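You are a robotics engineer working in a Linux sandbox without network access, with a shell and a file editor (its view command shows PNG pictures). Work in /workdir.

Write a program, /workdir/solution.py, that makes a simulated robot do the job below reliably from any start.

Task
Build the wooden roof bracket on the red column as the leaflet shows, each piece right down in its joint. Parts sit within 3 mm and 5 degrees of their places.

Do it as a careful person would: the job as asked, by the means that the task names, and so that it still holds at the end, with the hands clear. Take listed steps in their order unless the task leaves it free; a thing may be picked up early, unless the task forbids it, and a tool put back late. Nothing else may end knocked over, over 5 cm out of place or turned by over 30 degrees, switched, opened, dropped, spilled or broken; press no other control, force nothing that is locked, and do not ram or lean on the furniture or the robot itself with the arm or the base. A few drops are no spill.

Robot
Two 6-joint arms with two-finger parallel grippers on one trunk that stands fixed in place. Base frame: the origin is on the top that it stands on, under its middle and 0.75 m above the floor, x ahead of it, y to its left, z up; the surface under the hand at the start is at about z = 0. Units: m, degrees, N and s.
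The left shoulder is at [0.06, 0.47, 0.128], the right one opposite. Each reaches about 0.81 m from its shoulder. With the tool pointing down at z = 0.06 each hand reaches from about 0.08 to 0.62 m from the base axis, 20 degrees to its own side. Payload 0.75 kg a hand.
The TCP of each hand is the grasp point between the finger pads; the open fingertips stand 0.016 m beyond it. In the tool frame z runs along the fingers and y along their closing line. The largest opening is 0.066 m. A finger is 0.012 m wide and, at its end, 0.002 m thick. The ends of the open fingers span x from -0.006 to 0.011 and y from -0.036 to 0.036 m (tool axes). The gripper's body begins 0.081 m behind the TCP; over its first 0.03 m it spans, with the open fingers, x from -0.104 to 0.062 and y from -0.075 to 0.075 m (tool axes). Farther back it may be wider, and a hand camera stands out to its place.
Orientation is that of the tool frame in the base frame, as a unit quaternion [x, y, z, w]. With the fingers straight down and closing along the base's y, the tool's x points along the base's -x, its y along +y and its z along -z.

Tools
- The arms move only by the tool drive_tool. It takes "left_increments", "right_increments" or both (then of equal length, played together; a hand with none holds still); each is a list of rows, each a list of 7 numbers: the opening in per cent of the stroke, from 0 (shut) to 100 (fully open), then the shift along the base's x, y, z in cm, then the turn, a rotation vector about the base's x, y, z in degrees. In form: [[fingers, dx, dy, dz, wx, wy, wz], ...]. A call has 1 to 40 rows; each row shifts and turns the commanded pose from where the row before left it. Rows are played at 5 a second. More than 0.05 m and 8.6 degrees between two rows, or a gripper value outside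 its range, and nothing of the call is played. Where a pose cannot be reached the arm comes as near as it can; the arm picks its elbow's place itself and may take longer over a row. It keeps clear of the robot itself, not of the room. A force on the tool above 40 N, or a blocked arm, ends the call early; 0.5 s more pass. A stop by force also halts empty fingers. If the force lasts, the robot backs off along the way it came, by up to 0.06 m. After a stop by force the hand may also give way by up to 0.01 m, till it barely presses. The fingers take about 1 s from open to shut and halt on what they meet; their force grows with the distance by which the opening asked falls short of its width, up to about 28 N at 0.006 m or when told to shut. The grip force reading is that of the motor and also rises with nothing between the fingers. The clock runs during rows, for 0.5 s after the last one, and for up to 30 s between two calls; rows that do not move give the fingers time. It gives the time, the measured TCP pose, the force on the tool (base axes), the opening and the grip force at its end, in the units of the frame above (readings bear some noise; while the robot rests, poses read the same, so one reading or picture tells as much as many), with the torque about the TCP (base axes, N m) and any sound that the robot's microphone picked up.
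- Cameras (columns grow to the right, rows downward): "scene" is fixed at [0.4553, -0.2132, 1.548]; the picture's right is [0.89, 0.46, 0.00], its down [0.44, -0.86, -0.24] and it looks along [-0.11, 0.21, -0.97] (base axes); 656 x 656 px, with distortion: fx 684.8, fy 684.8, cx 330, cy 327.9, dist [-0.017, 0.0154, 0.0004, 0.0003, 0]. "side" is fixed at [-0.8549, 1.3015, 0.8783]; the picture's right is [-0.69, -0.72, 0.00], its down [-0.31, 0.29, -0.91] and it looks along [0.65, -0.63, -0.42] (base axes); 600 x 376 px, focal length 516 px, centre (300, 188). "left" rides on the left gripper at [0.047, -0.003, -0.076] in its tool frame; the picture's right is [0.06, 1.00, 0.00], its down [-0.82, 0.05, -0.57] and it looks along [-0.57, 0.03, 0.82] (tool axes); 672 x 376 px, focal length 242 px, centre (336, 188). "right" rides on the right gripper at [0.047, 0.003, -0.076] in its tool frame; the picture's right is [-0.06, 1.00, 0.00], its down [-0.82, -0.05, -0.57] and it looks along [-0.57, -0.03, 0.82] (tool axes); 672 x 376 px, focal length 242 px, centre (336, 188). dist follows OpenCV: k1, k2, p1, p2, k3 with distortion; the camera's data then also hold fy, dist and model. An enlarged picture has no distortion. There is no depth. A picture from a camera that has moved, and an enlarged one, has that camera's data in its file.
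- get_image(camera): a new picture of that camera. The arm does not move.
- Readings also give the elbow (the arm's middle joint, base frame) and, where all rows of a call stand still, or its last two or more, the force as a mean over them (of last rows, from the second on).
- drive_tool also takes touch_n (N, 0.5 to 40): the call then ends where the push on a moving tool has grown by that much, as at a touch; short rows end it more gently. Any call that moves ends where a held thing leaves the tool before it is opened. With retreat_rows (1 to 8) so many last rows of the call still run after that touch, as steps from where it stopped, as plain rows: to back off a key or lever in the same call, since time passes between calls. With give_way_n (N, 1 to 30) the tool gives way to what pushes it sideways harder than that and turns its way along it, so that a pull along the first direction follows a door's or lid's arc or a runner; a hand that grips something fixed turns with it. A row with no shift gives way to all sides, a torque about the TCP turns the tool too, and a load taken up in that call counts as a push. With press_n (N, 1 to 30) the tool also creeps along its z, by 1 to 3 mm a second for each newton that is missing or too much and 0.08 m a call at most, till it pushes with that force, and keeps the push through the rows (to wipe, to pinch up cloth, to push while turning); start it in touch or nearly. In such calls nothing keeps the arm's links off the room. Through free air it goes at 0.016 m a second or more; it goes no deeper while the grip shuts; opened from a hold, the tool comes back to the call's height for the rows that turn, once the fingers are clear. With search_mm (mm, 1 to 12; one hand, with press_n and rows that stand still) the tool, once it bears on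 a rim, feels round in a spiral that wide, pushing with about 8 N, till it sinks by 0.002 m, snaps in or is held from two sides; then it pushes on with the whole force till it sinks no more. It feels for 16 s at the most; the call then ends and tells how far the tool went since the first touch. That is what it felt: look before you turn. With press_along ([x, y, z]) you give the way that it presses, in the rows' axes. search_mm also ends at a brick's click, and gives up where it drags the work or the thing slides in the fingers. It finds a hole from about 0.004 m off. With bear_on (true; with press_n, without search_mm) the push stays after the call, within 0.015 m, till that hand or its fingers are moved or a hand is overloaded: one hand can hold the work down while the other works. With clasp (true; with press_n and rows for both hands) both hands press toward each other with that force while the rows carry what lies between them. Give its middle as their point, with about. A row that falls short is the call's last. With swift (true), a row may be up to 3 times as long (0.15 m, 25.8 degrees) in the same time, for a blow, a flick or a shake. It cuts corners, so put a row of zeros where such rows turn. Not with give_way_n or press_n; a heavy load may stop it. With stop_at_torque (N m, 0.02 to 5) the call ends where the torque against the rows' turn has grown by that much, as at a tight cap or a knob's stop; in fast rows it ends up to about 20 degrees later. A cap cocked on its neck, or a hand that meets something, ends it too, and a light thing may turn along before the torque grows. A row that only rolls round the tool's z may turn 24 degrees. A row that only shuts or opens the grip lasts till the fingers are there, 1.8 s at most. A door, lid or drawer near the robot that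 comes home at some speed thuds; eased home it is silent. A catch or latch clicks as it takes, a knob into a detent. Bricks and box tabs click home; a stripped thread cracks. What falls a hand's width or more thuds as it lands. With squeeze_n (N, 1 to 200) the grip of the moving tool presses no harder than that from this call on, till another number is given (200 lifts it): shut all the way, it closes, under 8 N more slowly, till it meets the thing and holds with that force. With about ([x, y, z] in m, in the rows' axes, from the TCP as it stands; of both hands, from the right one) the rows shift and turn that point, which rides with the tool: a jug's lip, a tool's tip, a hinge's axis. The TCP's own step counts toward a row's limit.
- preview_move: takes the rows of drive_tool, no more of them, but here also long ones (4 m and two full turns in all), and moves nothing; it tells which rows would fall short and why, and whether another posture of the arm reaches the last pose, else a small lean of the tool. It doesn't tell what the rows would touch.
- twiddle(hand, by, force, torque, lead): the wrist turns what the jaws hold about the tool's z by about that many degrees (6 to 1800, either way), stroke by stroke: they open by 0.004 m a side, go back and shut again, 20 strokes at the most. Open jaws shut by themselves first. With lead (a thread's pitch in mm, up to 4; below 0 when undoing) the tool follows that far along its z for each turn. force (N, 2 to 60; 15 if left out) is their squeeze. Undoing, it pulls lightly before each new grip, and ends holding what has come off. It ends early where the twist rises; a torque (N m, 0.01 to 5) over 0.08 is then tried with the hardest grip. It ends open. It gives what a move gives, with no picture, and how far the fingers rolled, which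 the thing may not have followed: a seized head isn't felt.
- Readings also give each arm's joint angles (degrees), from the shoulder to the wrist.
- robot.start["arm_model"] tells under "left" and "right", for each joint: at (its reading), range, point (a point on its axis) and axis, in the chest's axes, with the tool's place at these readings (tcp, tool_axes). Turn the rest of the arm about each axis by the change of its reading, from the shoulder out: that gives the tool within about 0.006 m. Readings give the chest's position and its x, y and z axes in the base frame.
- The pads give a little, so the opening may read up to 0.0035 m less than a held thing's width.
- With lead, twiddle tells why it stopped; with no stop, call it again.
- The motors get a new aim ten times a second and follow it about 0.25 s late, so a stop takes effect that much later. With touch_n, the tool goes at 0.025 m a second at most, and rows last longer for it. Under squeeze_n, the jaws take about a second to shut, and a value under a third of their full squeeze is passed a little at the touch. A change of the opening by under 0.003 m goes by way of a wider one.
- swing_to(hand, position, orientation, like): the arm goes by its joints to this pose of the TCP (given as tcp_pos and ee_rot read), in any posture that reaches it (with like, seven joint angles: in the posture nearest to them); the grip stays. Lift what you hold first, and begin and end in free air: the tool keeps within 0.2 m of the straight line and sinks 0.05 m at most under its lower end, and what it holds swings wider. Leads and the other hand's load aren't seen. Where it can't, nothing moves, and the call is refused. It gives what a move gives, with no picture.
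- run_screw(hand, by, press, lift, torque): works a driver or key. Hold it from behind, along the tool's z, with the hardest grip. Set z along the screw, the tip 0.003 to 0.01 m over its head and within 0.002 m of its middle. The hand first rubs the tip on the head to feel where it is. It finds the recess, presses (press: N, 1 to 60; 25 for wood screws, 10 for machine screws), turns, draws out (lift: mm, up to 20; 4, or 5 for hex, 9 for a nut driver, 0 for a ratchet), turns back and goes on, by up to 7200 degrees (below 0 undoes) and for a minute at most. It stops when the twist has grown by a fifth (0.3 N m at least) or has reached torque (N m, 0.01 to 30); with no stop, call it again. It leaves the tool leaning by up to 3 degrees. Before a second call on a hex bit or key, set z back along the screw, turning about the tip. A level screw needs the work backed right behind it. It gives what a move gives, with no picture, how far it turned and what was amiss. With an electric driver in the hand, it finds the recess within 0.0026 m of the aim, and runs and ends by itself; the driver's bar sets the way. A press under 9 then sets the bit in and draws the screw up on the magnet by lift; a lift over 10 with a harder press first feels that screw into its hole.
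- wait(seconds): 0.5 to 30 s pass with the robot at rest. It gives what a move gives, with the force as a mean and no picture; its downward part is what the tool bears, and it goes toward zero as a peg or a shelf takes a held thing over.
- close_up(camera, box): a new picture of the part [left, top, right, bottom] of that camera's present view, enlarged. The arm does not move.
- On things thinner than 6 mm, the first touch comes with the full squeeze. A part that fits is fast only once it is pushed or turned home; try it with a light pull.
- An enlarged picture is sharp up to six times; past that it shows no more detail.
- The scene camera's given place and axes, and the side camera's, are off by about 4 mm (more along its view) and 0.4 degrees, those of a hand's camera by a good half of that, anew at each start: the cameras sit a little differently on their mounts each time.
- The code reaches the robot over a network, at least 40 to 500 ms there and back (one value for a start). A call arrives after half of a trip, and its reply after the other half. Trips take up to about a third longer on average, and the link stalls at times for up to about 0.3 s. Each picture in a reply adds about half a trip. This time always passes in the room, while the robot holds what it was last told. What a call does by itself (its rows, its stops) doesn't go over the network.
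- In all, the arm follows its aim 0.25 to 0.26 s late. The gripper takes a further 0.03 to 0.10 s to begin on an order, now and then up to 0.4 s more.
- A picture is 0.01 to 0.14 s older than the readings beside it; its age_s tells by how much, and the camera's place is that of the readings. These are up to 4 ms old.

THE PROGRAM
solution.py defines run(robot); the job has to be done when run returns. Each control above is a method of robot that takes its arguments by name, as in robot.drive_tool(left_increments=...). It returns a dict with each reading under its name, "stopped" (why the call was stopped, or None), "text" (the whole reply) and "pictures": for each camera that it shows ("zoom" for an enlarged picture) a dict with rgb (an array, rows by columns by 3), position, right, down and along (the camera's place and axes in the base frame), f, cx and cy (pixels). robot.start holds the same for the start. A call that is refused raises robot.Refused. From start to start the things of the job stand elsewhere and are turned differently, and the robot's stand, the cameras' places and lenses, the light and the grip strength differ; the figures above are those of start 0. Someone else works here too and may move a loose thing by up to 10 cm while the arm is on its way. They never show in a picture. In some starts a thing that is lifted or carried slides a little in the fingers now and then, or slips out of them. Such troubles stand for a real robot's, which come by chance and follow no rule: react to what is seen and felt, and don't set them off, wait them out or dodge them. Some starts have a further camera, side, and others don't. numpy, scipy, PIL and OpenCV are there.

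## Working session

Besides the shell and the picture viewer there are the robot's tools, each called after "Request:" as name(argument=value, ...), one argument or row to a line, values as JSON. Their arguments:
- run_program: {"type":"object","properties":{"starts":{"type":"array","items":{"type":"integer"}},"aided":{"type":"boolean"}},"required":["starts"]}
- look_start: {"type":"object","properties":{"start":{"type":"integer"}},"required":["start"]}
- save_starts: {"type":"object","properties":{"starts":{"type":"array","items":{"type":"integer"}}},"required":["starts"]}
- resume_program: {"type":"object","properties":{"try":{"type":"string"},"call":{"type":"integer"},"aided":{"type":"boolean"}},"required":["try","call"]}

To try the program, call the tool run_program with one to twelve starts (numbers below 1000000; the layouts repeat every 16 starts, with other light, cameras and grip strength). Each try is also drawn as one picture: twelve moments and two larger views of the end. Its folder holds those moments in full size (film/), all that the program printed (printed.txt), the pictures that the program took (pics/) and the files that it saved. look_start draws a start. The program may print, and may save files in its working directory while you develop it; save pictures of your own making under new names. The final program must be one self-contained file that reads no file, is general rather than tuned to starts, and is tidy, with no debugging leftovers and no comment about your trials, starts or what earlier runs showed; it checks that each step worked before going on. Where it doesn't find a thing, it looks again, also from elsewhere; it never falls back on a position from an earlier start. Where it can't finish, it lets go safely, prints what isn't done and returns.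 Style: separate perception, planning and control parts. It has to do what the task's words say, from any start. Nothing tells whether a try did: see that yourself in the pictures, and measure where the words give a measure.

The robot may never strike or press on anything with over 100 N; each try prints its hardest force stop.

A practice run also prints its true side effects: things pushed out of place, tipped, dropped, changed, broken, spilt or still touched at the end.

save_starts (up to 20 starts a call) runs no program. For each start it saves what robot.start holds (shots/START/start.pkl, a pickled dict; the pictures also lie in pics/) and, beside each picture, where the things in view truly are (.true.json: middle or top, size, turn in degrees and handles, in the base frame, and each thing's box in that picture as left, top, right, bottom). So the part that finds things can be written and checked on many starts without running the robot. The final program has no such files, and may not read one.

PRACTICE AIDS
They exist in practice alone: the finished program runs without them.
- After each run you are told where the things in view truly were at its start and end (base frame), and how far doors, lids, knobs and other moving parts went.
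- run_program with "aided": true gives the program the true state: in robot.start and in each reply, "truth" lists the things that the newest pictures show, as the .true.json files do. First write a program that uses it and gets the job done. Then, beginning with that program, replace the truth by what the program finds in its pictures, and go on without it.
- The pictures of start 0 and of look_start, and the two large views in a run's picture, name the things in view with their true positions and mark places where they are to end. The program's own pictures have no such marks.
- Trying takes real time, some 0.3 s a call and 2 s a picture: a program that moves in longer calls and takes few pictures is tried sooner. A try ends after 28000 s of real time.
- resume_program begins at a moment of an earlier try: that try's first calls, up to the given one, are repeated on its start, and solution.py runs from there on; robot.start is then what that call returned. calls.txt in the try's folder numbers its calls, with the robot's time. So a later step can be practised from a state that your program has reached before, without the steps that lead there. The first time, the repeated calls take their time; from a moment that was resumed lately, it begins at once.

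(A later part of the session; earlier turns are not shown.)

```bash
cd /workdir && sed -n 1,480p solution.py
```

```text
"""Builds the wooden roof bracket on the red column.

Parts of this file:
  geometry    rigid motions, and solid models of the pieces and of the hand
  perception  finds the pieces in pictures and fits their models to the edges seen there
  planning    chooses arm, grasp, viewpoint and path, clear of everything known
  control     moves the arms, makes up for their friction, and works through the leaflet

Lengths are in metres and angles in radians, unless a name or a comment says otherwise.
"""
import itertools
from collections import Counter
from contextlib import suppress
from dataclasses import dataclass
from functools import cached_property

import cv2
import numpy as np
from scipy.linalg import block_diag
from scipy.spatial import ConvexHull
from scipy.spatial.transform import Rotation

# =============================================================================================
# Geometry
# =============================================================================================

MM = 0.001
DEG = np.pi / 180
UP = np.array([0.0, 0.0, 1.0])
norm = np.linalg.norm


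def rot_x(angle):
    c, s = np.cos(angle), np.sin(angle)
    return np.array([[1, 0, 0], [0, c, -s], [0, s, c]])


def rot_y(angle):
    c, s = np.cos(angle), np.sin(angle)
    return np.array([[c, 0, s], [0, 1, 0], [-s, 0, c]])


def rot_z(angle):
    c, s = np.cos(angle), np.sin(angle)
    return np.array([[c, -s, 0], [s, c, 0], [0, 0, 1]])


def to_matrix(turn):
    return cv2.Rodrigues(np.asarray(turn, float))[0]


def to_turn(matrix):
    return Rotation.from_matrix(matrix).as_rotvec()


def pose(place=(0, 0, 0), axes=None):
    result = np.eye(4)
    result[:3, 3] = place
    if axes is not None:
        result[:3, :3] = axes
    return result


def inverse(frame):
    return pose(-frame[:3, :3].T @ frame[:3, 3], frame[:3, :3].T)


def apply(frame, points):
    return np.asarray(points) @ frame[:3, :3].T + frame[:3, 3]


def shifted(frame, shift):
    return pose(frame[:3, 3] + shift, frame[:3, :3])


def nudged(frame, step):
    """The frame after a shift step[:3] and a turn step[3:], both in its own axes."""
    return frame @ pose(step[:3], to_matrix(step[3:]))


def step_between(first, second):
    """The step for which nudged(first, step) is second."""
    between = inverse(first) @ second
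    return np.r_[between[:3, 3], to_turn(between[:3, :3])]


def tolerances(shift_mm, turn_degrees):
    return np.r_[np.array(shift_mm) * MM, np.array(turn_degrees) * DEG]


def yaw_of(frame):
    return np.arctan2(frame[1, 0], frame[0, 0])


def tilt_of(frame):
    return np.arccos(np.clip(frame[2, 2], -1, 1))


def wrap(angle, period=2 * np.pi):
    return (angle + period / 2) % period - period / 2


def unit(vectors):
    return vectors / np.maximum(norm(vectors, axis=-1, keepdims=True), 1e-12)


NEUTRAL, WOOD, GREEN, BLUE, RED, STONE, BLACK = range(7)


class Solid:
    """A union of convex lumps, each of one colour, with points sampled along its edges."""

    def __init__(self, lumps, spacing=0.7 * MM):
        self.lumps = [np.asarray(corners, float) for corners, _ in lumps]
        self.colours = np.array([colour for _, colour in lumps])
        hulls = [ConvexHull(corners) for corners in self.lumps]
        planes = [np.unique(np.round(hull.equations, 7), axis=0) for hull in hulls]
        self.planes = np.tile([0.0, 0.0, 0.0, -1.0], (len(planes), max(map(len, planes)), 1))
        for padded, own in zip(self.planes, planes):
            padded[:len(own)] = own
        self.corners = np.vstack(self.lumps)
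        self.low, self.high = self.corners.min(0), self.corners.max(0)
        self.middle = (self.low + self.high) / 2
        self.radius = norm(self.corners - self.middle, axis=1).max()
        self.spacing = spacing
        if spacing:
            self._sample_edges(hulls)

    def gap(self, points):
        """About how far each point is outside the solid; negative inside."""
        return (self.planes[..., :3] @ points.T + self.planes[..., 3:]).max(1).min(0)

    def cast(self, origin, rays):
        """For each ray: how many of its lengths lie before the solid, and the colour met."""
        rate = self.planes[..., :3] @ rays.T
        height = self.planes @ np.r_[origin, 1]
        crossing = -height[..., None] / np.where(np.abs(rate) < 1e-12, 1e-12, rate)
        enter = np.where(rate <= -1e-12, crossing, 0.0).max(1)
        leave = np.where(rate > -1e-12, crossing, np.inf).min(1)
        depth = np.where(enter < leave, enter, np.inf)
        return depth.min(0), self.colours[depth.argmin(0)]

    @cached_property
    def skin(self):
        """Points all over the surface, the closer together the thinner the lump."""
        points = []
        for corners in self.lumps:
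            hull = ConvexHull(corners)
            spacing = np.clip(hull.volume ** (1 / 3) / 3.5, 3.5 * MM, 16 * MM)
            dense = [corners]
            for triangle in corners[hull.simplices]:
                count = int(2 * norm(triangle - np.roll(triangle, 1, axis=0), axis=1).max() / spacing) + 1
                shares = [(i, j, count - i - j) for i in range(count + 1) for j in range(count + 1 - i)]
                dense.append(np.array(shares) / count @ triangle)
            dense = np.vstack(dense)
            points += [corners, dense[np.unique(np.round(dense / spacing), axis=0, return_index=True)[1]]]
        return np.vstack(points)

    def _sample_edges(self, hulls):
        rows = []
        for hull, colour in zip(hulls, self.colours):
            for facet, neighbours in enumerate(hull.neighbors):
                for corner, other in enumerate(neighbours):
                    faces = hull.equations[[facet, other], :3]
                    if other < facet or faces[0] @ faces[1] > 0.9999:
                        continue
                    start, end = hull.points[np.delete(hull.simplices[facet], corner)]
                    count = max(1, int(norm(end - start) / self.spacing))
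                    points = start + np.outer((np.arange(count) + 0.5) / count, end - start)
                    common = np.r_[unit(end - start), faces.ravel(), colour, len(rows)]
                    rows.append(np.c_[points, np.tile(common, (count, 1)), np.arange(count)])
        rows = np.vstack(rows)
        points, first, second = rows[:, :3], rows[:, 6:9], rows[:, 9:12]
        cosine = np.sum(first * second, axis=1, keepdims=True)
        outside = np.ones(len(rows), bool)
        for this, that in ((first, second), (second, first)):
            over_face = points + 2e-5 * this - 2e-4 * unit(that - cosine * this)
            past_edge = points - 1e-5 * this + 2e-4 * unit(that - cosine * this)
            outside &= (self.gap(over_face) > 0) & (self.gap(past_edge) > 0)
        rows = rows[outside]
        self.points, self.tangents = rows[:, :3], rows[:, 3:6]
        self.faces = rows[:, 6:12].reshape(-1, 2, 3)
        self.edge_colours, self.edge_ids, self.edge_ranks = rows[:, 12:].astype(int).T


class Body:
    """A frame, perhaps carried by another and perhaps with a shape."""

    def __init__(self, local, solid=None, carrier=None):
        self.local, self.solid, self.carrier = local.copy(), solid, carrier

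    @property
    def world(self):
        return self.local if self.carrier is None else self.carrier.world @ self.local

    @property
    def middle(self):
        return apply(self.world, self.solid.middle)

    def chain(self):
        return [self] + (self.carrier.chain() if self.carrier else [])

    def hand_to(self, carrier):
        """Changes the carrier and keeps the pose."""
        self.local = self.world if carrier is None else inverse(carrier.world) @ self.world
        self.carrier = carrier


def snapshot(bodies):
    """A function that puts these bodies back to where they are now."""
    kept = {body: body.local.copy() for body in bodies}

    def restore():
        for body, local in kept.items():
            body.local = local.copy()
    return restore


def square(side, z, x=0.0):
    return [(x + i * side / 2, j * side / 2, z) for i in (-1, 1) for j in (-1, 1)]


def ring(radius, z, count=32):
    angles = np.arange(count) * 2 * np.pi / count
    return [(radius * np.cos(angle), radius * np.sin(angle), z) for angle in angles]


def box(xs, ys, zs):
    return list(itertools.product(xs, ys, zs))


def solid_from_mm(lumps, **options):
    return Solid([(np.array(corners) * MM, colour) for corners, colour in lumps], **options)


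# ---------------------------------------------------------------------------------------------
# The pieces, in millimetres: origin in the middle of the underside, x along the slot or the bar
# ---------------------------------------------------------------------------------------------

HALF_SLOT, CHAMFER = 8.4, 1.35


def peg(side, low, high, x=0.0):
    return square(side, low, x) + square(side, high - 1.25, x) + square(side - 2.5, high, x), WOOD


def small_block():
    lumps = [(square(21, 0) + square(28, 8) + square(28, 12), WOOD)]
    for y in (-1, 1):
        lumps.append((box((-14, 14), (y * HALF_SLOT, y * 14), (12, 20 - CHAMFER))
                      + box((-14, 14), (y * (HALF_SLOT + CHAMFER), y * 14), [20]), WOOD))
    return solid_from_mm(lumps)


def large_block():
    lumps = [(square(42, 0) + square(56, 14) + square(56, 21), WOOD)]
    wide, narrow = np.array([HALF_SLOT, 28]), np.array([HALF_SLOT + CHAMFER, 28])
    for x, y in itertools.product((-1, 1), repeat=2):
        lumps.append((box(x * wide, y * wide, (21, 33 - CHAMFER)) + box(x * narrow, y * narrow, [33]), WOOD))
    return solid_from_mm(lumps)


def bar(colour, half, pegs):
    """A green bar is notched from above, a blue one from below."""
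    if pegs:
        profile = [(half - 26, 0), (half - 15, 2), (half - 6, 6.5), (half, 13), (half, 22)]
    else:
        profile = [(half - 12, 0), (half, 9), (half, 14), (half - 8, 22)]
    if colour == GREEN:
        profile += [(HALF_SLOT, 0), (HALF_SLOT, 22 - CHAMFER), (HALF_SLOT + CHAMFER, 22)]
    else:
        profile += [(HALF_SLOT + CHAMFER, 0), (HALF_SLOT, CHAMFER), (HALF_SLOT, 22)]
    sides = (-7.95, 7.95)
    lumps = [([(end * x, y, z) for x, z in profile for y in sides], colour) for end in (-1, 1)]
    lumps.append((box((-HALF_SLOT, HALF_SLOT), sides, (0, 11) if colour == GREEN else (11, 22)), colour))
    return solid_from_mm(lumps + [peg(8, 22, 28, end * (half - 11)) for end in (-1, 1) if pegs])


def tray_rim(length, width):
    x, y = length / 2, width / 2
    walls = [((i * x, i * (x - 3.5)), (-y, y)) for i in (-1, 1)] + [((-x, x), (j * y, j * (y - 3.5))) for j in (-1, 1)]
    return solid_from_mm([(box(xs, ys, (0, 12)), NEUTRAL) for xs, ys in walls], spacing=None)


def column():
    return solid_from_mm([(square(128.6, 0) + square(128.6, 19.3), STONE),
                          (ring(35.3, 19.3) + ring(35.3, 26) + ring(24, 31.7), STONE),
                          (ring(22, 32) + ring(22, 79.2) + ring(19.45, 85), RED), peg(16, 85, 94)])


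@dataclass(eq=False)
class Kind:
    name: str
    solid: Solid
    colour: int
    symmetry: int        # in how many turns about its z it looks the same
    toppled: tuple = ()  # the turns that lay it on its other faces
    grips: tuple = ()    # where the pads may go: x and z (mm), the hand's heading (degrees), and a cost

    @property
    def width(self):
        return 2 * self.solid.high[1]

    @property
    def is_bar(self):
        return self.solid.high[0] > 2 * self.width

    @property
    def core(self):
        """The middle of its body, without pegs."""
        return 11 * MM * UP if self.is_bar else self.solid.middle

    def alike(self, frame):
        """The poses in which it looks as it does in this one."""
        return [frame @ pose(axes=rot_z(2 * np.pi * turn / self.symmetry)) for turn in range(self.symmetry)]

    @cached_property
    def turnovers(self):
        """The turns about its core after which it fills about the same room, but lies in another way."""
        turns = [np.eye(3)]
        for turn in Rotation.create_group('O').as_matrix():
            same = any(np.allclose(alike[:3, :3], other) for alike in self.alike(pose(axes=turn)) for other in turns)
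            if not same and (turn[0, 0] > 0.9 or not self.is_bar):
                turns.append(turn)
        return [pose(self.core, turn) @ pose(-self.core) for turn in turns[1:]]

    def rests(self, toppled):
        """Its poses on a surface at z = 0, with its middle over the origin."""
        turns = (np.eye(3),) + (self.toppled if toppled else ())
        return [pose(np.r_[-(turn @ self.solid.middle)[:2], -(self.solid.corners @ turn[2]).min()], turn)
                for turn in turns]


class Piece(Body):
    def __init__(self, kind, local):
        super().__init__(local, kind.solid)
        self.kind = kind


ROLLED = (rot_x(90 * DEG), rot_x(180 * DEG))
COLUMN = Kind('column', column(), RED, 4)
LARGE = Kind('large block', large_block(), WOOD, 4, ROLLED + (rot_x(63.4 * DEG),), [(0, 16, 0, 0.0)])
SMALL = Kind('small block', small_block(), WOOD, 2, ROLLED + (rot_x(66.4 * DEG), rot_y(90 * DEG), rot_y(66.4 * DEG)),
             [(0, 13.5, 0, 0.0), (0, 17, 0, 0.8), (0, 20.5, 0, 2.5), (0, 11.5, 90, 1.5)])
BARS = [[Kind(name.format(word), bar(colour, half, pegs), colour, 2, ROLLED,
              [(end * x, 12, 0, x / 120 + 0.4 * (end > 0)) for x in spots for end in (-1, 1)])
         for word, colour in (('green', GREEN), ('blue', BLUE))]
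        for name, half, pegs, spots in (('short {} arm', 62, True, (43,)), ('long {} arm', 100, True, (23, 80)),
                                        ('{} beam', 122, False, (28, 55)))]

TRAYS = (tray_rim(280.5, 300.5), tray_rim(250, 250))
TRAY_FLOOR = 4 * MM

# The leaflet is an A3 sheet that leans back; its origin is in the middle of its lower edge.
SHEET = np.array([(0, 210, 0), (0, -210, 0), (148, -210, 257), (148, 210, 257)]) * MM
LEAFLET = Solid([(np.vstack([SHEET, SHEET[:2] + [185 * MM, 0, 0]]), NEUTRAL)], spacing=None)


# ---------------------------------------------------------------------------------------------
# The robot, in millimetres; the hand in the tool's axes, a finger with its origin on its pad
# ---------------------------------------------------------------------------------------------

def finger_tip(side):
    return box((-1.3, 8.6), (0, side * 1.7), [15.2]) + box((-11.8, 14.6), (side * 2.8, side * 15), [-14.8])


def finger(side):
    root = box((-11.8, 14.6), (0, side * 15), [-14.8]) + box((-23, 28), (0, side * 22), (-40, -54))
    return [(finger_tip(side), BLACK), (root, BLACK), (box((-19, 21), (0, side * 22), (-54, -80)), BLACK)]


def hulk(*lumps):
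    """A solid that is only to be kept clear of."""
    return solid_from_mm([(corners, BLACK) for corners in lumps], spacing=None)


STROKE = 66 * MM
PAD = np.array([3, 0, 8]) * MM  # the point between the pads that bears on a piece
FINGERS = {side: solid_from_mm(finger(side), spacing=None) for side in (-1, 1)}
PALM = hulk(box((-28, 28), (-75, 75), (-79, -108)), box((20, 63), (-13, 13), (-70, -100)),
            box((-107, -92), (-25, 25), (-98, -128)) + box((-74, -25), (-25, 25), (-112, -146)),
            box((-38, 38), (-36, 36), (-108, -245)))
LINK = hulk(box((-35, 35), (-40, 40), (-30, 310)))
ARM_BASE = hulk(ring(105, 0, 8) + ring(105, 25, 8), ring(72, 0, 8) + ring(72, 150, 8))
ARM_BASE_ROOM = hulk(ring(105, 0, 16) + ring(105, 65, 16) + ring(72, 90, 16), ring(72, 0, 16) + ring(72, 150, 16))
POLE = hulk(ring(45, 0, 8) + ring(36, 70, 8), ring(20, 50, 8) + [(x - 160, y, z) for x, y, z in ring(20, 610, 8)])
# What lies beyond the work area is not known, so the hands stay above it, and on this side of the leaflet's back.
OUTSKIRTS = hulk(box((-300, 800), (-1300, -620), (0, 150)), box((-300, 800), (850, 1300), (0, 150)),
                 box((430, 800), (-1300, -580), (0, 280)))
WALL = hulk(box((0, 200), (-1300, 1300), (0, 900)))


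# =============================================================================================
# Model: what is known of the arms and of the work
# =============================================================================================

SIDES = ('left', 'right')
WAIST, SHOULDER, ELBOW = 0, 1, 2
MIRRORED = (True, False, False, True, False, True)  # the joints that the left arm counts the other way round

# Maps of the table have one cell for each point of AREA.
AREA_LOW, AREA_HIGH = np.array([-0.06, -0.62]), np.array([0.74, 0.82])
CELL = 2 * MM
AREA = np.stack(np.meshgrid(*(np.arange(a, b, CELL) for a, b in zip(AREA_LOW, AREA_HIGH)), indexing='ij'), axis=-1)


def to_cells(points):
    return (np.asarray(points)[..., :2] - AREA_LOW) / CELL


def tool_pose(place, heading, lean=0.0):
    """The fingers point down, leaning towards the heading, with the camera behind them."""
    return pose(place, rot_z(heading) @ rot_y(np.pi - lean))


class Kinematics:
    """Six joints: waist, shoulder, elbow, forearm roll, wrist pitch and wrist roll."""

    def __init__(self, start, side):
        model = start['arm_model'][side]
        shoulder, elbow, wrist = np.array(model['point'])[[1, 3, 5]]
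        self.shoulder = shoulder + start['chest position']
        self.lengths = norm([elbow - shoulder, wrist - elbow, model['tcp'] - wrist], axis=1)
        outward = np.cross(model['axis'][1], UP)
        self.crank = np.arctan2((elbow - shoulder) @ outward, (elbow - shoulder) @ UP) - model['at'][1] * DEG
        self.limits = np.delete(model['range'], 2, axis=0) * DEG + [5 * DEG, -5 * DEG]
        self.limits[ELBOW, 0] = self.crank + 15 * DEG
        self.limits[4, 0] = 12 * DEG

    def frames(self, joints):
        """The frames of upper arm, forearm and tool, each with z along it."""
        waist = rot_z(joints[0])
        upper = pose(self.shoulder, waist @ rot_y(joints[1] + self.crank))
        fore = pose(self.shoulder + upper[:3, 2] * self.lengths[0], waist @ rot_y(joints[1] + joints[2]))
        axes = fore[:3, :3] @ rot_z(joints[3]) @ rot_y(joints[4]) @ rot_z(joints[5])
        return upper, fore, pose(fore[:3, 3] + fore[:3, 2] * self.lengths[1] + axes[:, 2] * self.lengths[2], axes)

    def tool(self, joints):
        return self.frames(joints)[2]

    def joints(self, tool):
        """The joint angles that come nearest to this pose of the tool."""
        upper, fore, hand = self.lengths
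        wrist = tool[:3, 3] - tool[:3, 2] * hand - self.shoulder
        span = np.clip(norm(wrist), 0.05, upper + fore - 1e-6)
        waist, line = np.arctan2(wrist[1], wrist[0]), np.arctan2(norm(wrist[:2]), wrist[2])
        first = line - np.arccos((upper ** 2 + span ** 2 - fore ** 2) / (2 * upper * span))
        second = line + np.arccos((fore ** 2 + span ** 2 - upper ** 2) / (2 * fore * span))
        rest = (rot_z(waist) @ rot_y(second)).T @ tool[:3, :3]
        return np.array([waist, first - self.crank, second - first + self.crank, np.arctan2(rest[1, 2], rest[0, 2]),
                         np.arccos(np.clip(rest[2, 2], -1, 1)), np.arctan2(rest[2, 1], -rest[2, 0])])

    def leeway(self, joints):
        """How far the joints are from their limits, and the wrist from the waist's axis; negative out of reach."""
        radius = self.lengths[:2] @ np.sin([joints[1] + self.crank, joints[1] + joints[2]])
        return min((joints - self.limits[:, 0]).min(), (self.limits[:, 1] - joints).min(), 4 * (radius - 0.11))

    def jacobian(self, joints, point):
        """Shift of a point on the tool, and the tool's turn, for each joint (base axes)."""
        upper, fore, tool = self.frames(joints)
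        wrist = tool[:3, 3] - tool[:3, 2] * self.lengths[2]
        axes = np.array([UP, upper[:3, 1], upper[:3, 1], fore[:3, 2],
                         fore[:3, :3] @ rot_z(joints[3])[:, 1], tool[:3, 2]])
        pivots = np.array([self.shoulder, self.shoulder, fore[:3, 3], wrist, wrist, wrist])
        return np.c_[np.cross(axes, point - pivots), axes].T


def camera_pose(data):
    axes = np.column_stack([data['right'], data['down'], data['along']])
    return pose(data['position'], Rotation.from_matrix(axes).as_matrix())


class Hand:
    """One arm. Its tool truly is off the readings by a drift and a twist, which the looks find."""

    def __init__(self, start, side):
        self.side, self.kinematics = side, Kinematics(start, side)
        self.outward = 1 if side == 'left' else -1
        self.senses = np.where(MIRRORED, -self.outward, 1)
        self.drift, self.twist, self.sightings = np.zeros(3), np.zeros(3), []
```

```bash
cd /workdir && sed -n 481,940p solution.py
```

```text
        self.tool = Body(np.eye(4))
        self.fingers = {sign: Body(np.eye(4), solid, self.tool) for sign, solid in FINGERS.items()}
        self.palm = Body(np.eye(4), PALM, self.tool)
        self.links = [Body(np.eye(4), LINK), Body(np.eye(4), LINK)]
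        self.base = Body(pose(self.kinematics.shoulder * [1, 1, 0]), ARM_BASE)
        self.held = None
        self.setbacks = 0   # since it took that piece
        self.failures = []  # postures in which something did not work
        self.read(start)
        axes = Rotation.from_matrix(np.transpose(start['arm_model'][side]['tool_axes'])).as_matrix()
        self.mount = inverse(pose(self.reading[:3, 3], axes)) @ camera_pose(start['pictures'][side])
        self.camera = Body(self.mount, carrier=self.tool)

    @property
    def bodies(self):
        return [*self.fingers.values(), self.palm, *self.links]

    def read(self, reply):
        self.opening = reply[self.side + '_grip_width']
        self.is_borne = reply[self.side + '_force'][2] > 17  # more than the joints' friction: it rests on something
        self.angles = np.delete(reply[self.side + '_joint angles'], 2) * DEG * self.senses
        for sign, body in self.fingers.items():
            body.local = pose((0, sign * self.opening / 2, 0))
        self.stand_at(pose(reply[self.side + '_tcp_pos'], Rotation.from_quat(reply[self.side + '_ee_rot']).as_matrix()))

    def stand_at(self, reading):
        self.reading, self.joints = reading, self.kinematics.joints(reading)
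        self.tool.local = self.corrected(reading)
        self.links[0].local, self.links[1].local, _ = self.kinematics.frames(self.joints)

    def corrected(self, reading):
        return pose(reading[:3, 3] + self.drift, reading[:3, :3] @ to_matrix(self.twist))

    def tool_at(self, joints):
        return self.corrected(self.kinematics.tool(joints))

    def joints_for(self, tool):
        return self.kinematics.joints(pose(tool[:3, 3] - self.drift, tool[:3, :3] @ to_matrix(-self.twist)))

    def note_sighting(self):
        """Takes drift and twist from the tool's fitted pose."""
        self.drift = self.tool.local[:3, 3] - self.reading[:3, 3]
        self.twist = to_turn(self.reading[:3, :3].T @ self.tool.local[:3, :3])
        self.sightings = [(joints, error) for joints, error in self.sightings if norm(joints - self.joints) > 0.15]
        self.sightings.append((self.joints, np.r_[self.drift, self.twist]))

    def excess(self):
        """The level motion that takes the tool back to within what an arm can be off its readings."""
        place = self.tool.local[:3, 3]
        shift, yaw = (place - self.reading[:3, 3]) * [1, 1, 0], yaw_of(self.tool.local @ inverse(self.reading))
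        shift *= max(0.0, 1 - 18 * MM / max(norm(shift), MM))
        return pose(place - shift, rot_z(np.clip(yaw, -6 * DEG, 6 * DEG) - yaw)) @ pose(-place)

    def recall(self, joints):
        """Takes drift and twist from the sightings in postures like this one."""
        postures, errors = map(np.array, zip(*self.sightings or [(joints, np.zeros(6))]))
        weights = 1 / (0.3 + norm((postures - joints) * [2, 2, 2, 1, 1, 0.5], axis=1)) ** 3
        self.drift, self.twist = np.split(np.average(errors, axis=0, weights=weights), 2)
        self.stand_at(self.reading)

    def take(self, piece):
        """The closing fingers have centred the piece and turned two of its faces flush with them."""
        piece.hand_to(self.tool)
        axes = piece.local[:3, :3]
        across = axes[:, np.abs(axes[1]).argmax()]
        turn = Rotation.align_vectors([[0, np.sign(across[1]), 0]], [across])[0].as_matrix()
        pivot = apply(piece.local, np.clip(apply(inverse(piece.local), PAD), piece.solid.low, piece.solid.high))
        piece.local = pose(pivot, turn) @ pose(-pivot) @ piece.local
        piece.local[1, 3] -= apply(piece.local, piece.kind.core)[1]
        self.held = piece

    def give_up(self):
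        piece, self.held = self.held, None
        piece.hand_to(None)
        return piece


@dataclass(eq=False)
class Seat:
    """The place of one piece in the bracket."""
    kind: Kind
    nominal: np.ndarray          # its pose in the column's frame
    carrier: 'Seat' = None       # the seat that it moves with
    guides: tuple = ()           # the seats whose pieces it has to meet
    gates: tuple = ()            # how high above its place it enters a joint
    play: np.ndarray = None      # how far it may stray along and about its axes
    lead: float = 0.0            # how far along x it is best aimed off: a push there tips the bracket towards it
    piece: Piece = None

    @property
    def home(self):
        return inverse(self.carrier.nominal) @ self.nominal


def leaflet_seats():
    """The column's seat, then those of the pieces in the leaflet's order. Green lies along x."""
    column = Seat(COLUMN, np.eye(4))
    large = Seat(LARGE, pose(85 * MM * UP), column, (column,), (9 * MM,), tolerances((0.25, 0.25, 0.1), (1, 1, 1.5)))
    seats, under, carriers = [column, large], (large,), (large, large)
    for tier, kinds in enumerate(BARS):
        level, ears = (106 + 34 * tier) * MM, 8 * MM if tier else 12 * MM
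        play = tolerances((1.2, 0.35, 0.1), (1, 0.15, 0.5))
        green = Seat(kinds[0], pose(level * UP), carriers[0], under, (ears,), play)
        blue = Seat(kinds[1], pose(level * UP, rot_z(90 * DEG)), carriers[1], under + (green,) * len(under),
                    (22 * MM, max(ears, 11 * MM)), play)
        carriers = (green, blue)
        under = tuple(Seat(SMALL, arm.nominal @ pose((end * (arm.kind.solid.high[0] - 11 * MM), 0, 22 * MM)),
                           arm, (arm,), (6 * MM,), tolerances((0.25, 0.25, 0.1), (0.15, 0.15, 2)), end * 0.4 * MM)
                      for arm in carriers for end in (-1, 1) if kinds is not BARS[-1])
        seats += carriers + under
    return seats


class Site:
    """The hands, the bracket as far as it stands, and the pieces that lie about."""

    def __init__(self, start):
        self.hands = [Hand(start, side) for side in SIDES]
        self.seats = leaflet_seats()
        self.loose = []
        self.leaflet = None
        self.trays = []
        self.located = False  # whether the column's place is known
        self.fixtures = [Body(np.eye(4), POLE)] + [hand.base for hand in self.hands]
        self.rough = np.ones(AREA.shape[:2], np.float32)  # 0 where the table was seen to be bare and even

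    @property
    def column(self):
        return self.seats[0].piece

    @property
    def built(self):
        return [seat.piece for seat in self.seats if seat.piece]

    @property
    def held(self):
        return [hand.held for hand in self.hands if hand.held]

    @property
    def perched(self):
        """The pieces that lie on the bracket but not down in their joints."""
        return [piece for piece in self.loose if piece.middle[2] > 80 * MM]

    @property
    def empty(self):
        return [seat for seat in self.seats if not seat.piece]

    @property
    def depth(self):
        """How far ahead the table is known to be open."""
        return apply(self.leaflet.world, LEAFLET.corners)[:, 0].max() + 15 * MM if self.leaflet else 0.66

    def seat_for(self, kind):
        """The next seat if it takes this kind, or else the last one that does."""
        return next(seat for seat in self.empty[:1] + self.empty[::-1] if seat.kind is kind)

    def target(self, seat):
        """Where a seat's piece belongs, given where its guides really are. A slot does not guide it lengthwise."""
        if not all(guide.piece for guide in seat.guides):
            return self.column.world @ seat.nominal
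        guess, rows, offsets = seat.carrier.piece.world @ seat.home, [], []
        for guide in seat.guides:
            place = inverse(seat.nominal) @ guide.nominal
            marks = np.array(box(*[(-8 * MM, 8 * MM)] * 3)) + (*place[:2, 3], seat.gates[-1])
            strayed = apply(inverse(guess) @ guide.piece.world @ inverse(place), marks) - marks
            for axis in place[:3, :3].T[guide.kind is SMALL:]:
                rows.append(np.c_[np.tile(axis, (len(marks), 1)), np.cross(marks, axis)])
                offsets.append(strayed @ axis)
        return nudged(guess, np.linalg.lstsq(np.vstack(rows), np.concatenate(offsets), rcond=None)[0])

    def vacate(self, seat):
        """Takes a piece out of the model of the bracket, with all that rests on it, and gives these pieces."""
        pieces = [piece for above in self.seats if above.piece and seat in above.guides for piece in self.vacate(above)]
        if seat.piece:
            seat.piece.hand_to(None)
            pieces.append(seat.piece)
            seat.piece = None
        return pieces

    def uppermost(self):
        """The seats of the pieces on which nothing rests."""
        filled = [seat for seat in self.seats[1:] if seat.piece]
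        return [seat for seat in filled if not any(seat in above.guides for above in filled)]

    def resting(self, piece):
        """A loose piece's pose, made level on the table or in a tray if it is nearly that."""
        if tilt_of(piece.world) > 4 * DEG or piece.world[2, 3] > 12 * MM:
            return piece.world
        inside = any(np.all(np.abs(apply(inverse(tray.world), piece.middle)) < [*tray.solid.high[:2], np.inf])
                     for tray in self.trays)
        return pose(np.r_[piece.world[:2, 3], TRAY_FLOOR * inside], rot_z(yaw_of(piece.world)))

    def other(self, hand):
        return self.hands[1 - self.hands.index(hand)]

    def missing(self):
        """The kinds of the pieces that are still needed and whose places are not known."""
        needed = Counter(seat.kind for seat in self.seats if not (seat.piece if seat.carrier else self.located))
        return needed - Counter(piece.kind for piece in self.loose + self.held)

    def lacking(self):
        """The kind of thing, if any, that has to be found before the work can go on."""
        if not self.located:
            return COLUMN
        kind = self.empty[0].kind
        return None if self.held or any(piece.kind is kind for piece in self.loose) else kind

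    def workspace(self):
        """The cells of the table from which a hand could take a piece."""
        nearest = np.min([norm(AREA - hand.base.world[:2, 3], axis=2) for hand in self.hands], axis=0)
        inside = np.all((AREA > (0.0, -0.6)) & (AREA < (self.depth - 0.04, 0.76)), axis=2)
        return inside & (nearest > 0.12) & (nearest < 0.68) & (norm(AREA, axis=2) > 0.06)

    def screens(self):
        """What may hide the pieces."""
        return self.fixtures + [body for hand in self.hands for body in hand.bodies]


# =============================================================================================
# Perception: pictures, and the fit of solid models to their edges
# =============================================================================================

# Each paint as log(red / green), log(blue / green), with the table's grey at zero.
PAINTS = [(NEUTRAL, 0.0, 0.0), (NEUTRAL, 0.01, -0.10), (NEUTRAL, -0.06, 0.14),
          (WOOD, 0.15, -0.22), (GREEN, -0.30, -0.11), (BLUE, -0.26, 0.36), (RED, 0.48, 0.0)]


def tints(rgb):
    logs = np.log(cv2.GaussianBlur(rgb.astype(np.float32), (0, 0), 0.8) + 8)
    return np.dstack([logs[..., 0] - logs[..., 1], logs[..., 2] - logs[..., 1]])


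class Picture:
    """A pinhole picture. Pixel i covers the coordinates from i to i + 1."""

    def __init__(self, data, grey=None):
        self.f, self.centre = data['f'], np.array([data['cx'], data['cy']])
        self.rgb = np.asarray(data['rgb'])
        self.size = np.array(self.rgb.shape[1::-1])
        self.camera = camera_pose(data)
        self.smooth = cv2.GaussianBlur(self.rgb.astype(np.float32), (0, 0), 0.7)
        self.tints = tints(self.rgb)
        self.grey = np.zeros(2) if grey is None else grey

    @cached_property
    def paints(self):
        """For each colour, how surely each pixel shows it, from 0 to 1."""
        tint = self.tints - self.grey.astype(np.float32)
        costs = np.array([(tint[..., 0] - a) ** 2 + (tint[..., 1] - b) ** 2 for _, a, b in PAINTS])
        odds = np.exp(np.maximum(costs.min(0) - costs, -0.2) / 0.009)
        odds /= odds.sum(0)
        return {colour: own for (colour, _, _), own in zip(PAINTS, odds) if colour != NEUTRAL}

    def project(self, points, camera):
        """Pixels and depths of points, seen from the given pose of the camera."""
        local = apply(inverse(camera), points)
        depth = np.maximum(local[..., 2], 1e-4)
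        return local[..., :2] / depth[..., None] * self.f + self.centre, depth

    def rays(self, pixels, camera):
        flat = (np.asarray(pixels, float) - self.centre) / self.f
        local = np.concatenate([flat, np.ones(flat.shape[:-1] + (1,))], axis=-1)
        return local @ camera[:3, :3].T

    def contains(self, pixels, margin=0):
        return np.all((pixels > margin) & (pixels < self.size - margin), axis=-1)


def sample(image, pixels):
    at = (pixels - 0.5).astype(np.float32)
    return cv2.remap(image, at[..., 0], at[..., 1], cv2.INTER_LINEAR, borderMode=cv2.BORDER_REPLICATE)


def first_hits(origin, rays, bodies):
    """For each ray: how many of its lengths lie before the first body, its colour, its index."""
    depth, colour = np.full(len(rays), np.inf), np.full(len(rays), NEUTRAL)
    which = np.full(len(rays), -1)
    directions = unit(rays)
    for index, body in enumerate(bodies):
        back = inverse(body.world)
        towards = body.middle - origin
        near = np.nonzero(towards @ towards - (directions @ towards) ** 2 < body.solid.radius ** 2)[0]
        if len(near):
            hit, paint = body.solid.cast(apply(back, origin), rays[near] @ back[:3, :3].T)
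            nearer = hit < depth[near]
            depth[near[nearer]], colour[near[nearer]], which[near[nearer]] = hit[nearer], paint[nearer], index
    return depth, colour, which


@dataclass
class View:
    """A picture, the body that is its camera, and bodies that only stand in the way."""
    picture: Picture
    camera: Body
    screens: list

    @property
    def origin(self):
        return self.camera.world[:3, 3]

    def project(self, points):
        return self.picture.project(points, self.camera.world)[0]

    def cover(self, body, others):
        """How much of the body should be in sight, and how much of that has its colour (0 to 1)."""
        corners = self.project(apply(body.world, body.solid.corners))
        pixels = np.array(list(itertools.product(*np.linspace(corners.min(0), corners.max(0), 36).T)))
        rays = self.picture.rays(pixels, self.camera.world)
        depth, colour, _ = first_hits(self.origin, rays, [body])
        own = np.isfinite(depth) & (colour != STONE)
        pixels, rays, depth, colour = pixels[own], rays[own], depth[own], colour[own]
        seen = self.picture.contains(pixels) & (first_hits(self.origin, rays, others + self.screens)[0] > depth)
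        agree = sum(sample(self.picture.paints[paint], pixels[None, seen & (colour == paint)]).sum()
                    for paint in np.unique(colour[seen]))
        return seen.sum() / max(1, len(seen)), agree / max(1, seen.sum())


class Outline:
    """Points on the edges that a camera should see of some bodies."""

    def __init__(self, view, bodies, stride):
        picture, camera = view.picture, view.camera.world
        origin = camera[:3, 3]
        columns = []
        for index, body in enumerate(bodies):
            solid, world = body.solid, body.world
            facing = np.einsum('nfk,nk->nf', solid.faces, unit(apply(inverse(world), origin) - solid.points))
            sharp = np.sum(solid.faces[:, 0] * solid.faces[:, 1], axis=1) < 0.85
            rim = facing.min(1) <= 0
            points = apply(world, solid.points)
            pixels, depth = picture.project(points, camera)
            along = picture.project(points + solid.tangents @ world[:3, :3].T * solid.spacing, camera)[0] - pixels
            every = np.maximum(1, np.round(stride / np.maximum(norm(along, axis=1), 0.05))).astype(int)
            keep = (facing.max(1) > 0) & (rim | sharp) & (depth > 0.02) & picture.contains(pixels, 4)
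            keep &= (solid.edge_ranks % every == np.minimum(every // 2, 2)) & (rim | (solid.edge_colours < STONE))
            normal = unit(along[keep, ::-1] * [1, -1])
            outward = solid.faces[keep].sum(1) @ world[:3, :3].T
            back_face = solid.faces[np.nonzero(keep)[0], facing[keep].argmin(1)] @ world[:3, :3].T
            outward = np.where(rim[keep, None], unit(outward) + 0.01 * back_face, outward)
            side = picture.project(points[keep] + 1e-4 * outward, camera)[0] - pixels[keep]
            normal *= np.where(np.sum(side * normal, axis=1) < 0, -1, 1)[:, None]
            columns.append((np.full(keep.sum(), index), solid.points[keep], points[keep], pixels[keep], normal,
                            facing.min(1)[keep], solid.edge_colours[keep], solid.edge_ids[keep] + 1000 * index))
        owner, local, points, pixels, normal, facing, colour, edge = map(np.concatenate, zip(*columns))
        rim = facing <= 0
        rays = points - origin
        depth = first_hits(origin, rays, bodies + view.screens)[0]
        keep = (1 - depth) * norm(rays, axis=1) < 0.4 * MM
        behind = np.full(len(keep), -1)
        probe = keep & rim
        outer_rays = picture.rays(pixels[probe] + 2.0 * normal[probe], camera)
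        behind[probe] = first_hits(origin, outer_rays, bodies)[1]
        self.bodies, self.owner, self.local = bodies, owner[keep], local[keep]
        self.normal, self.colour, self.edge = normal[keep], colour[keep], edge[keep]
        self.border = (rim & (behind != colour))[keep]
        self.distinct = (rim | (facing > 0.08))[keep]  # the edges of a face that is seen edge-on show as one

    def __len__(self):
        return len(self.owner)

    def points(self):
        worlds = np.array([body.world for body in self.bodies])[self.owner]
        return np.einsum('nij,nj->ni', worlds[:, :3, :3], self.local) + worlds[:, :3, 3]


def colour_steps(picture, outline, pixels, reach):
    """Offsets along the normals to where each edge's colour ends, and which were found."""
    width = 3 if reach < 10 else 5
    steps = np.arange(-reach - width, reach + width + 1.0)
    lines = pixels[:, None] + steps[None, :, None] * outline.normal[:, None]
    profile = np.zeros(lines.shape[:2], np.float32)
    for colour in (WOOD, GREEN, BLUE, RED):
        own = outline.border & (outline.colour == colour)
        if own.any():
            profile[own] = sample(picture.paints[colour], lines[own])
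    kernel = np.r_[np.ones(width), 0, -np.ones(width)][None] / width
    drop = cv2.filter2D(profile, -1, kernel)[:, width:-width]
    steps = steps[width:-width]
    best = np.argmax(drop * (1 - 0.4 * (steps / reach) ** 2), axis=1)
    return steps[best], drop[np.arange(len(best)), best] > 0.45


def contrast_steps(picture, outline, pixels, reach):
    """Offsets along the normals to the nearest clear edge in the picture, and which were found."""
    steps = np.arange(-reach - 1, reach + 1.01, 0.5)
    lines = pixels[:, None] + steps[None, :, None] * outline.normal[:, None]
    along = outline.normal[:, None, ::-1] * [1, -1]
    profile = sum(sample(picture.smooth, lines + side * along) for side in (-2, -1, 0, 1, 2)) / 5
    slope = norm(profile[:, 2:] - profile[:, :-2], axis=2)
    inner = slope[:, 1:-1]
    peaks = (inner >= slope[:, :-2]) & (inner > slope[:, 2:])
    steps = steps[2:-2]
    best = np.argmax(peaks * np.sqrt(inner) * np.exp(-0.5 * (steps / (0.7 * reach)) ** 2), axis=1)
    rows = np.arange(len(best))
    before, peak, after = (slope[rows, best + i] for i in range(3))
    refined = steps[best] + 0.25 * (before - after) / np.minimum(before - 2 * peak + after, -1e-6)
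    clear = peak > 1.2 + 0.012 * profile.mean((1, 2)) + 1.3 * slope.min(1)
    return refined, peaks[rows, best] & clear


# The stages of a fit: how many pixels to search, and whether by colour or by contrast.
COARSE = ((24, True), (24, True), (12, True), (6, True), (3, False), (2, False), (2, False))
MEDIUM = COARSE[2:]
FINE = ((5, True), (3, False), (2, False), (2, False))


class Fit:
    """Adjusts the poses of some bodies till their edges lie on those in the pictures."""

    def __init__(self):
        self.bodies, self.homes, self.stiffness = [], [], []
        self.views, self.expected, self.found = [], Counter(), Counter()
        self.evidence = Counter()  # for each body: the edges that were found, less those that were not

    def free(self, body, shift, turn, axes=np.eye(3), home=None):
        """Lets a body stray from its home by about so much, along and about the given axes."""
        own = body.world[:3, :3].T @ axes
        self.bodies.append(body)
        self.homes.append(body.local.copy() if home is None else home)
        self.stiffness += [own / np.broadcast_to(spread, 3) ** 2 @ own.T for spread in (shift, turn)]
        return self

    def run(self, views, bodies, stages=MEDIUM):
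        prior = block_diag(*self.stiffness)
        self.views = views
        for number, (reach, by_colour) in enumerate(stages if bodies else ()):
            if number == 0 or stages[number - 1] != stages[number]:
                outlines = [Outline(view, bodies, 8 if by_colour else 5) for view in views]
            terms = [self._measure(view, outline, reach, by_colour)
                     for view, outline in zip(views, outlines) if len(outline)]
            if not terms:
                break
            rows, offsets, weights, found, sought = map(np.concatenate, zip(*terms))
            strayed = np.concatenate([step_between(home, body.local) for home, body in zip(self.homes, self.bodies)])
            step = np.zeros(len(strayed))
            for scale in np.geomspace(reach / 2, max(0.6, reach / 6), 4):
                trust = weights / (1 + ((offsets - rows @ step) / scale) ** 2) ** 2
                weight = prior + rows.T @ (rows * trust[:, None])
                step = np.linalg.solve(weight, rows.T @ (trust * offsets) - prior @ strayed)
            for body, own in zip(self.bodies, step.reshape(-1, 6)):
                body.local = nudged(body.local, own)
            found = found[np.abs(offsets - rows @ step) < (2.5 if by_colour else 1.2)]
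            for index, body in enumerate(bodies):
                hits, trials = (marks[marks[:, 0] == index, 1] for marks in (found, sought))
                self.found[body], self.expected[body] = len(hits), len(trials)
                self.evidence[body] = 2 * hits.sum() - trials.sum()
        return self

    def share(self, *bodies):
        """How much of these bodies' edges the pictures bear out, from 0 to 1."""
        return sum(self.found[body] for body in bodies) / (3 + sum(self.expected[body] for body in bodies))

    def _jacobian(self, points, gradients, body):
        """How gradients . points changes with the poses, for points that ride on the body."""
        rows = np.zeros((len(points), len(self.bodies), 6))
        for link in body.chain():
            if link in self.bodies:
                world = link.world
                gradient = gradients @ world[:3, :3]
                rows[:, self.bodies.index(link)] = np.c_[gradient, np.cross(apply(inverse(world), points), gradient)]
```

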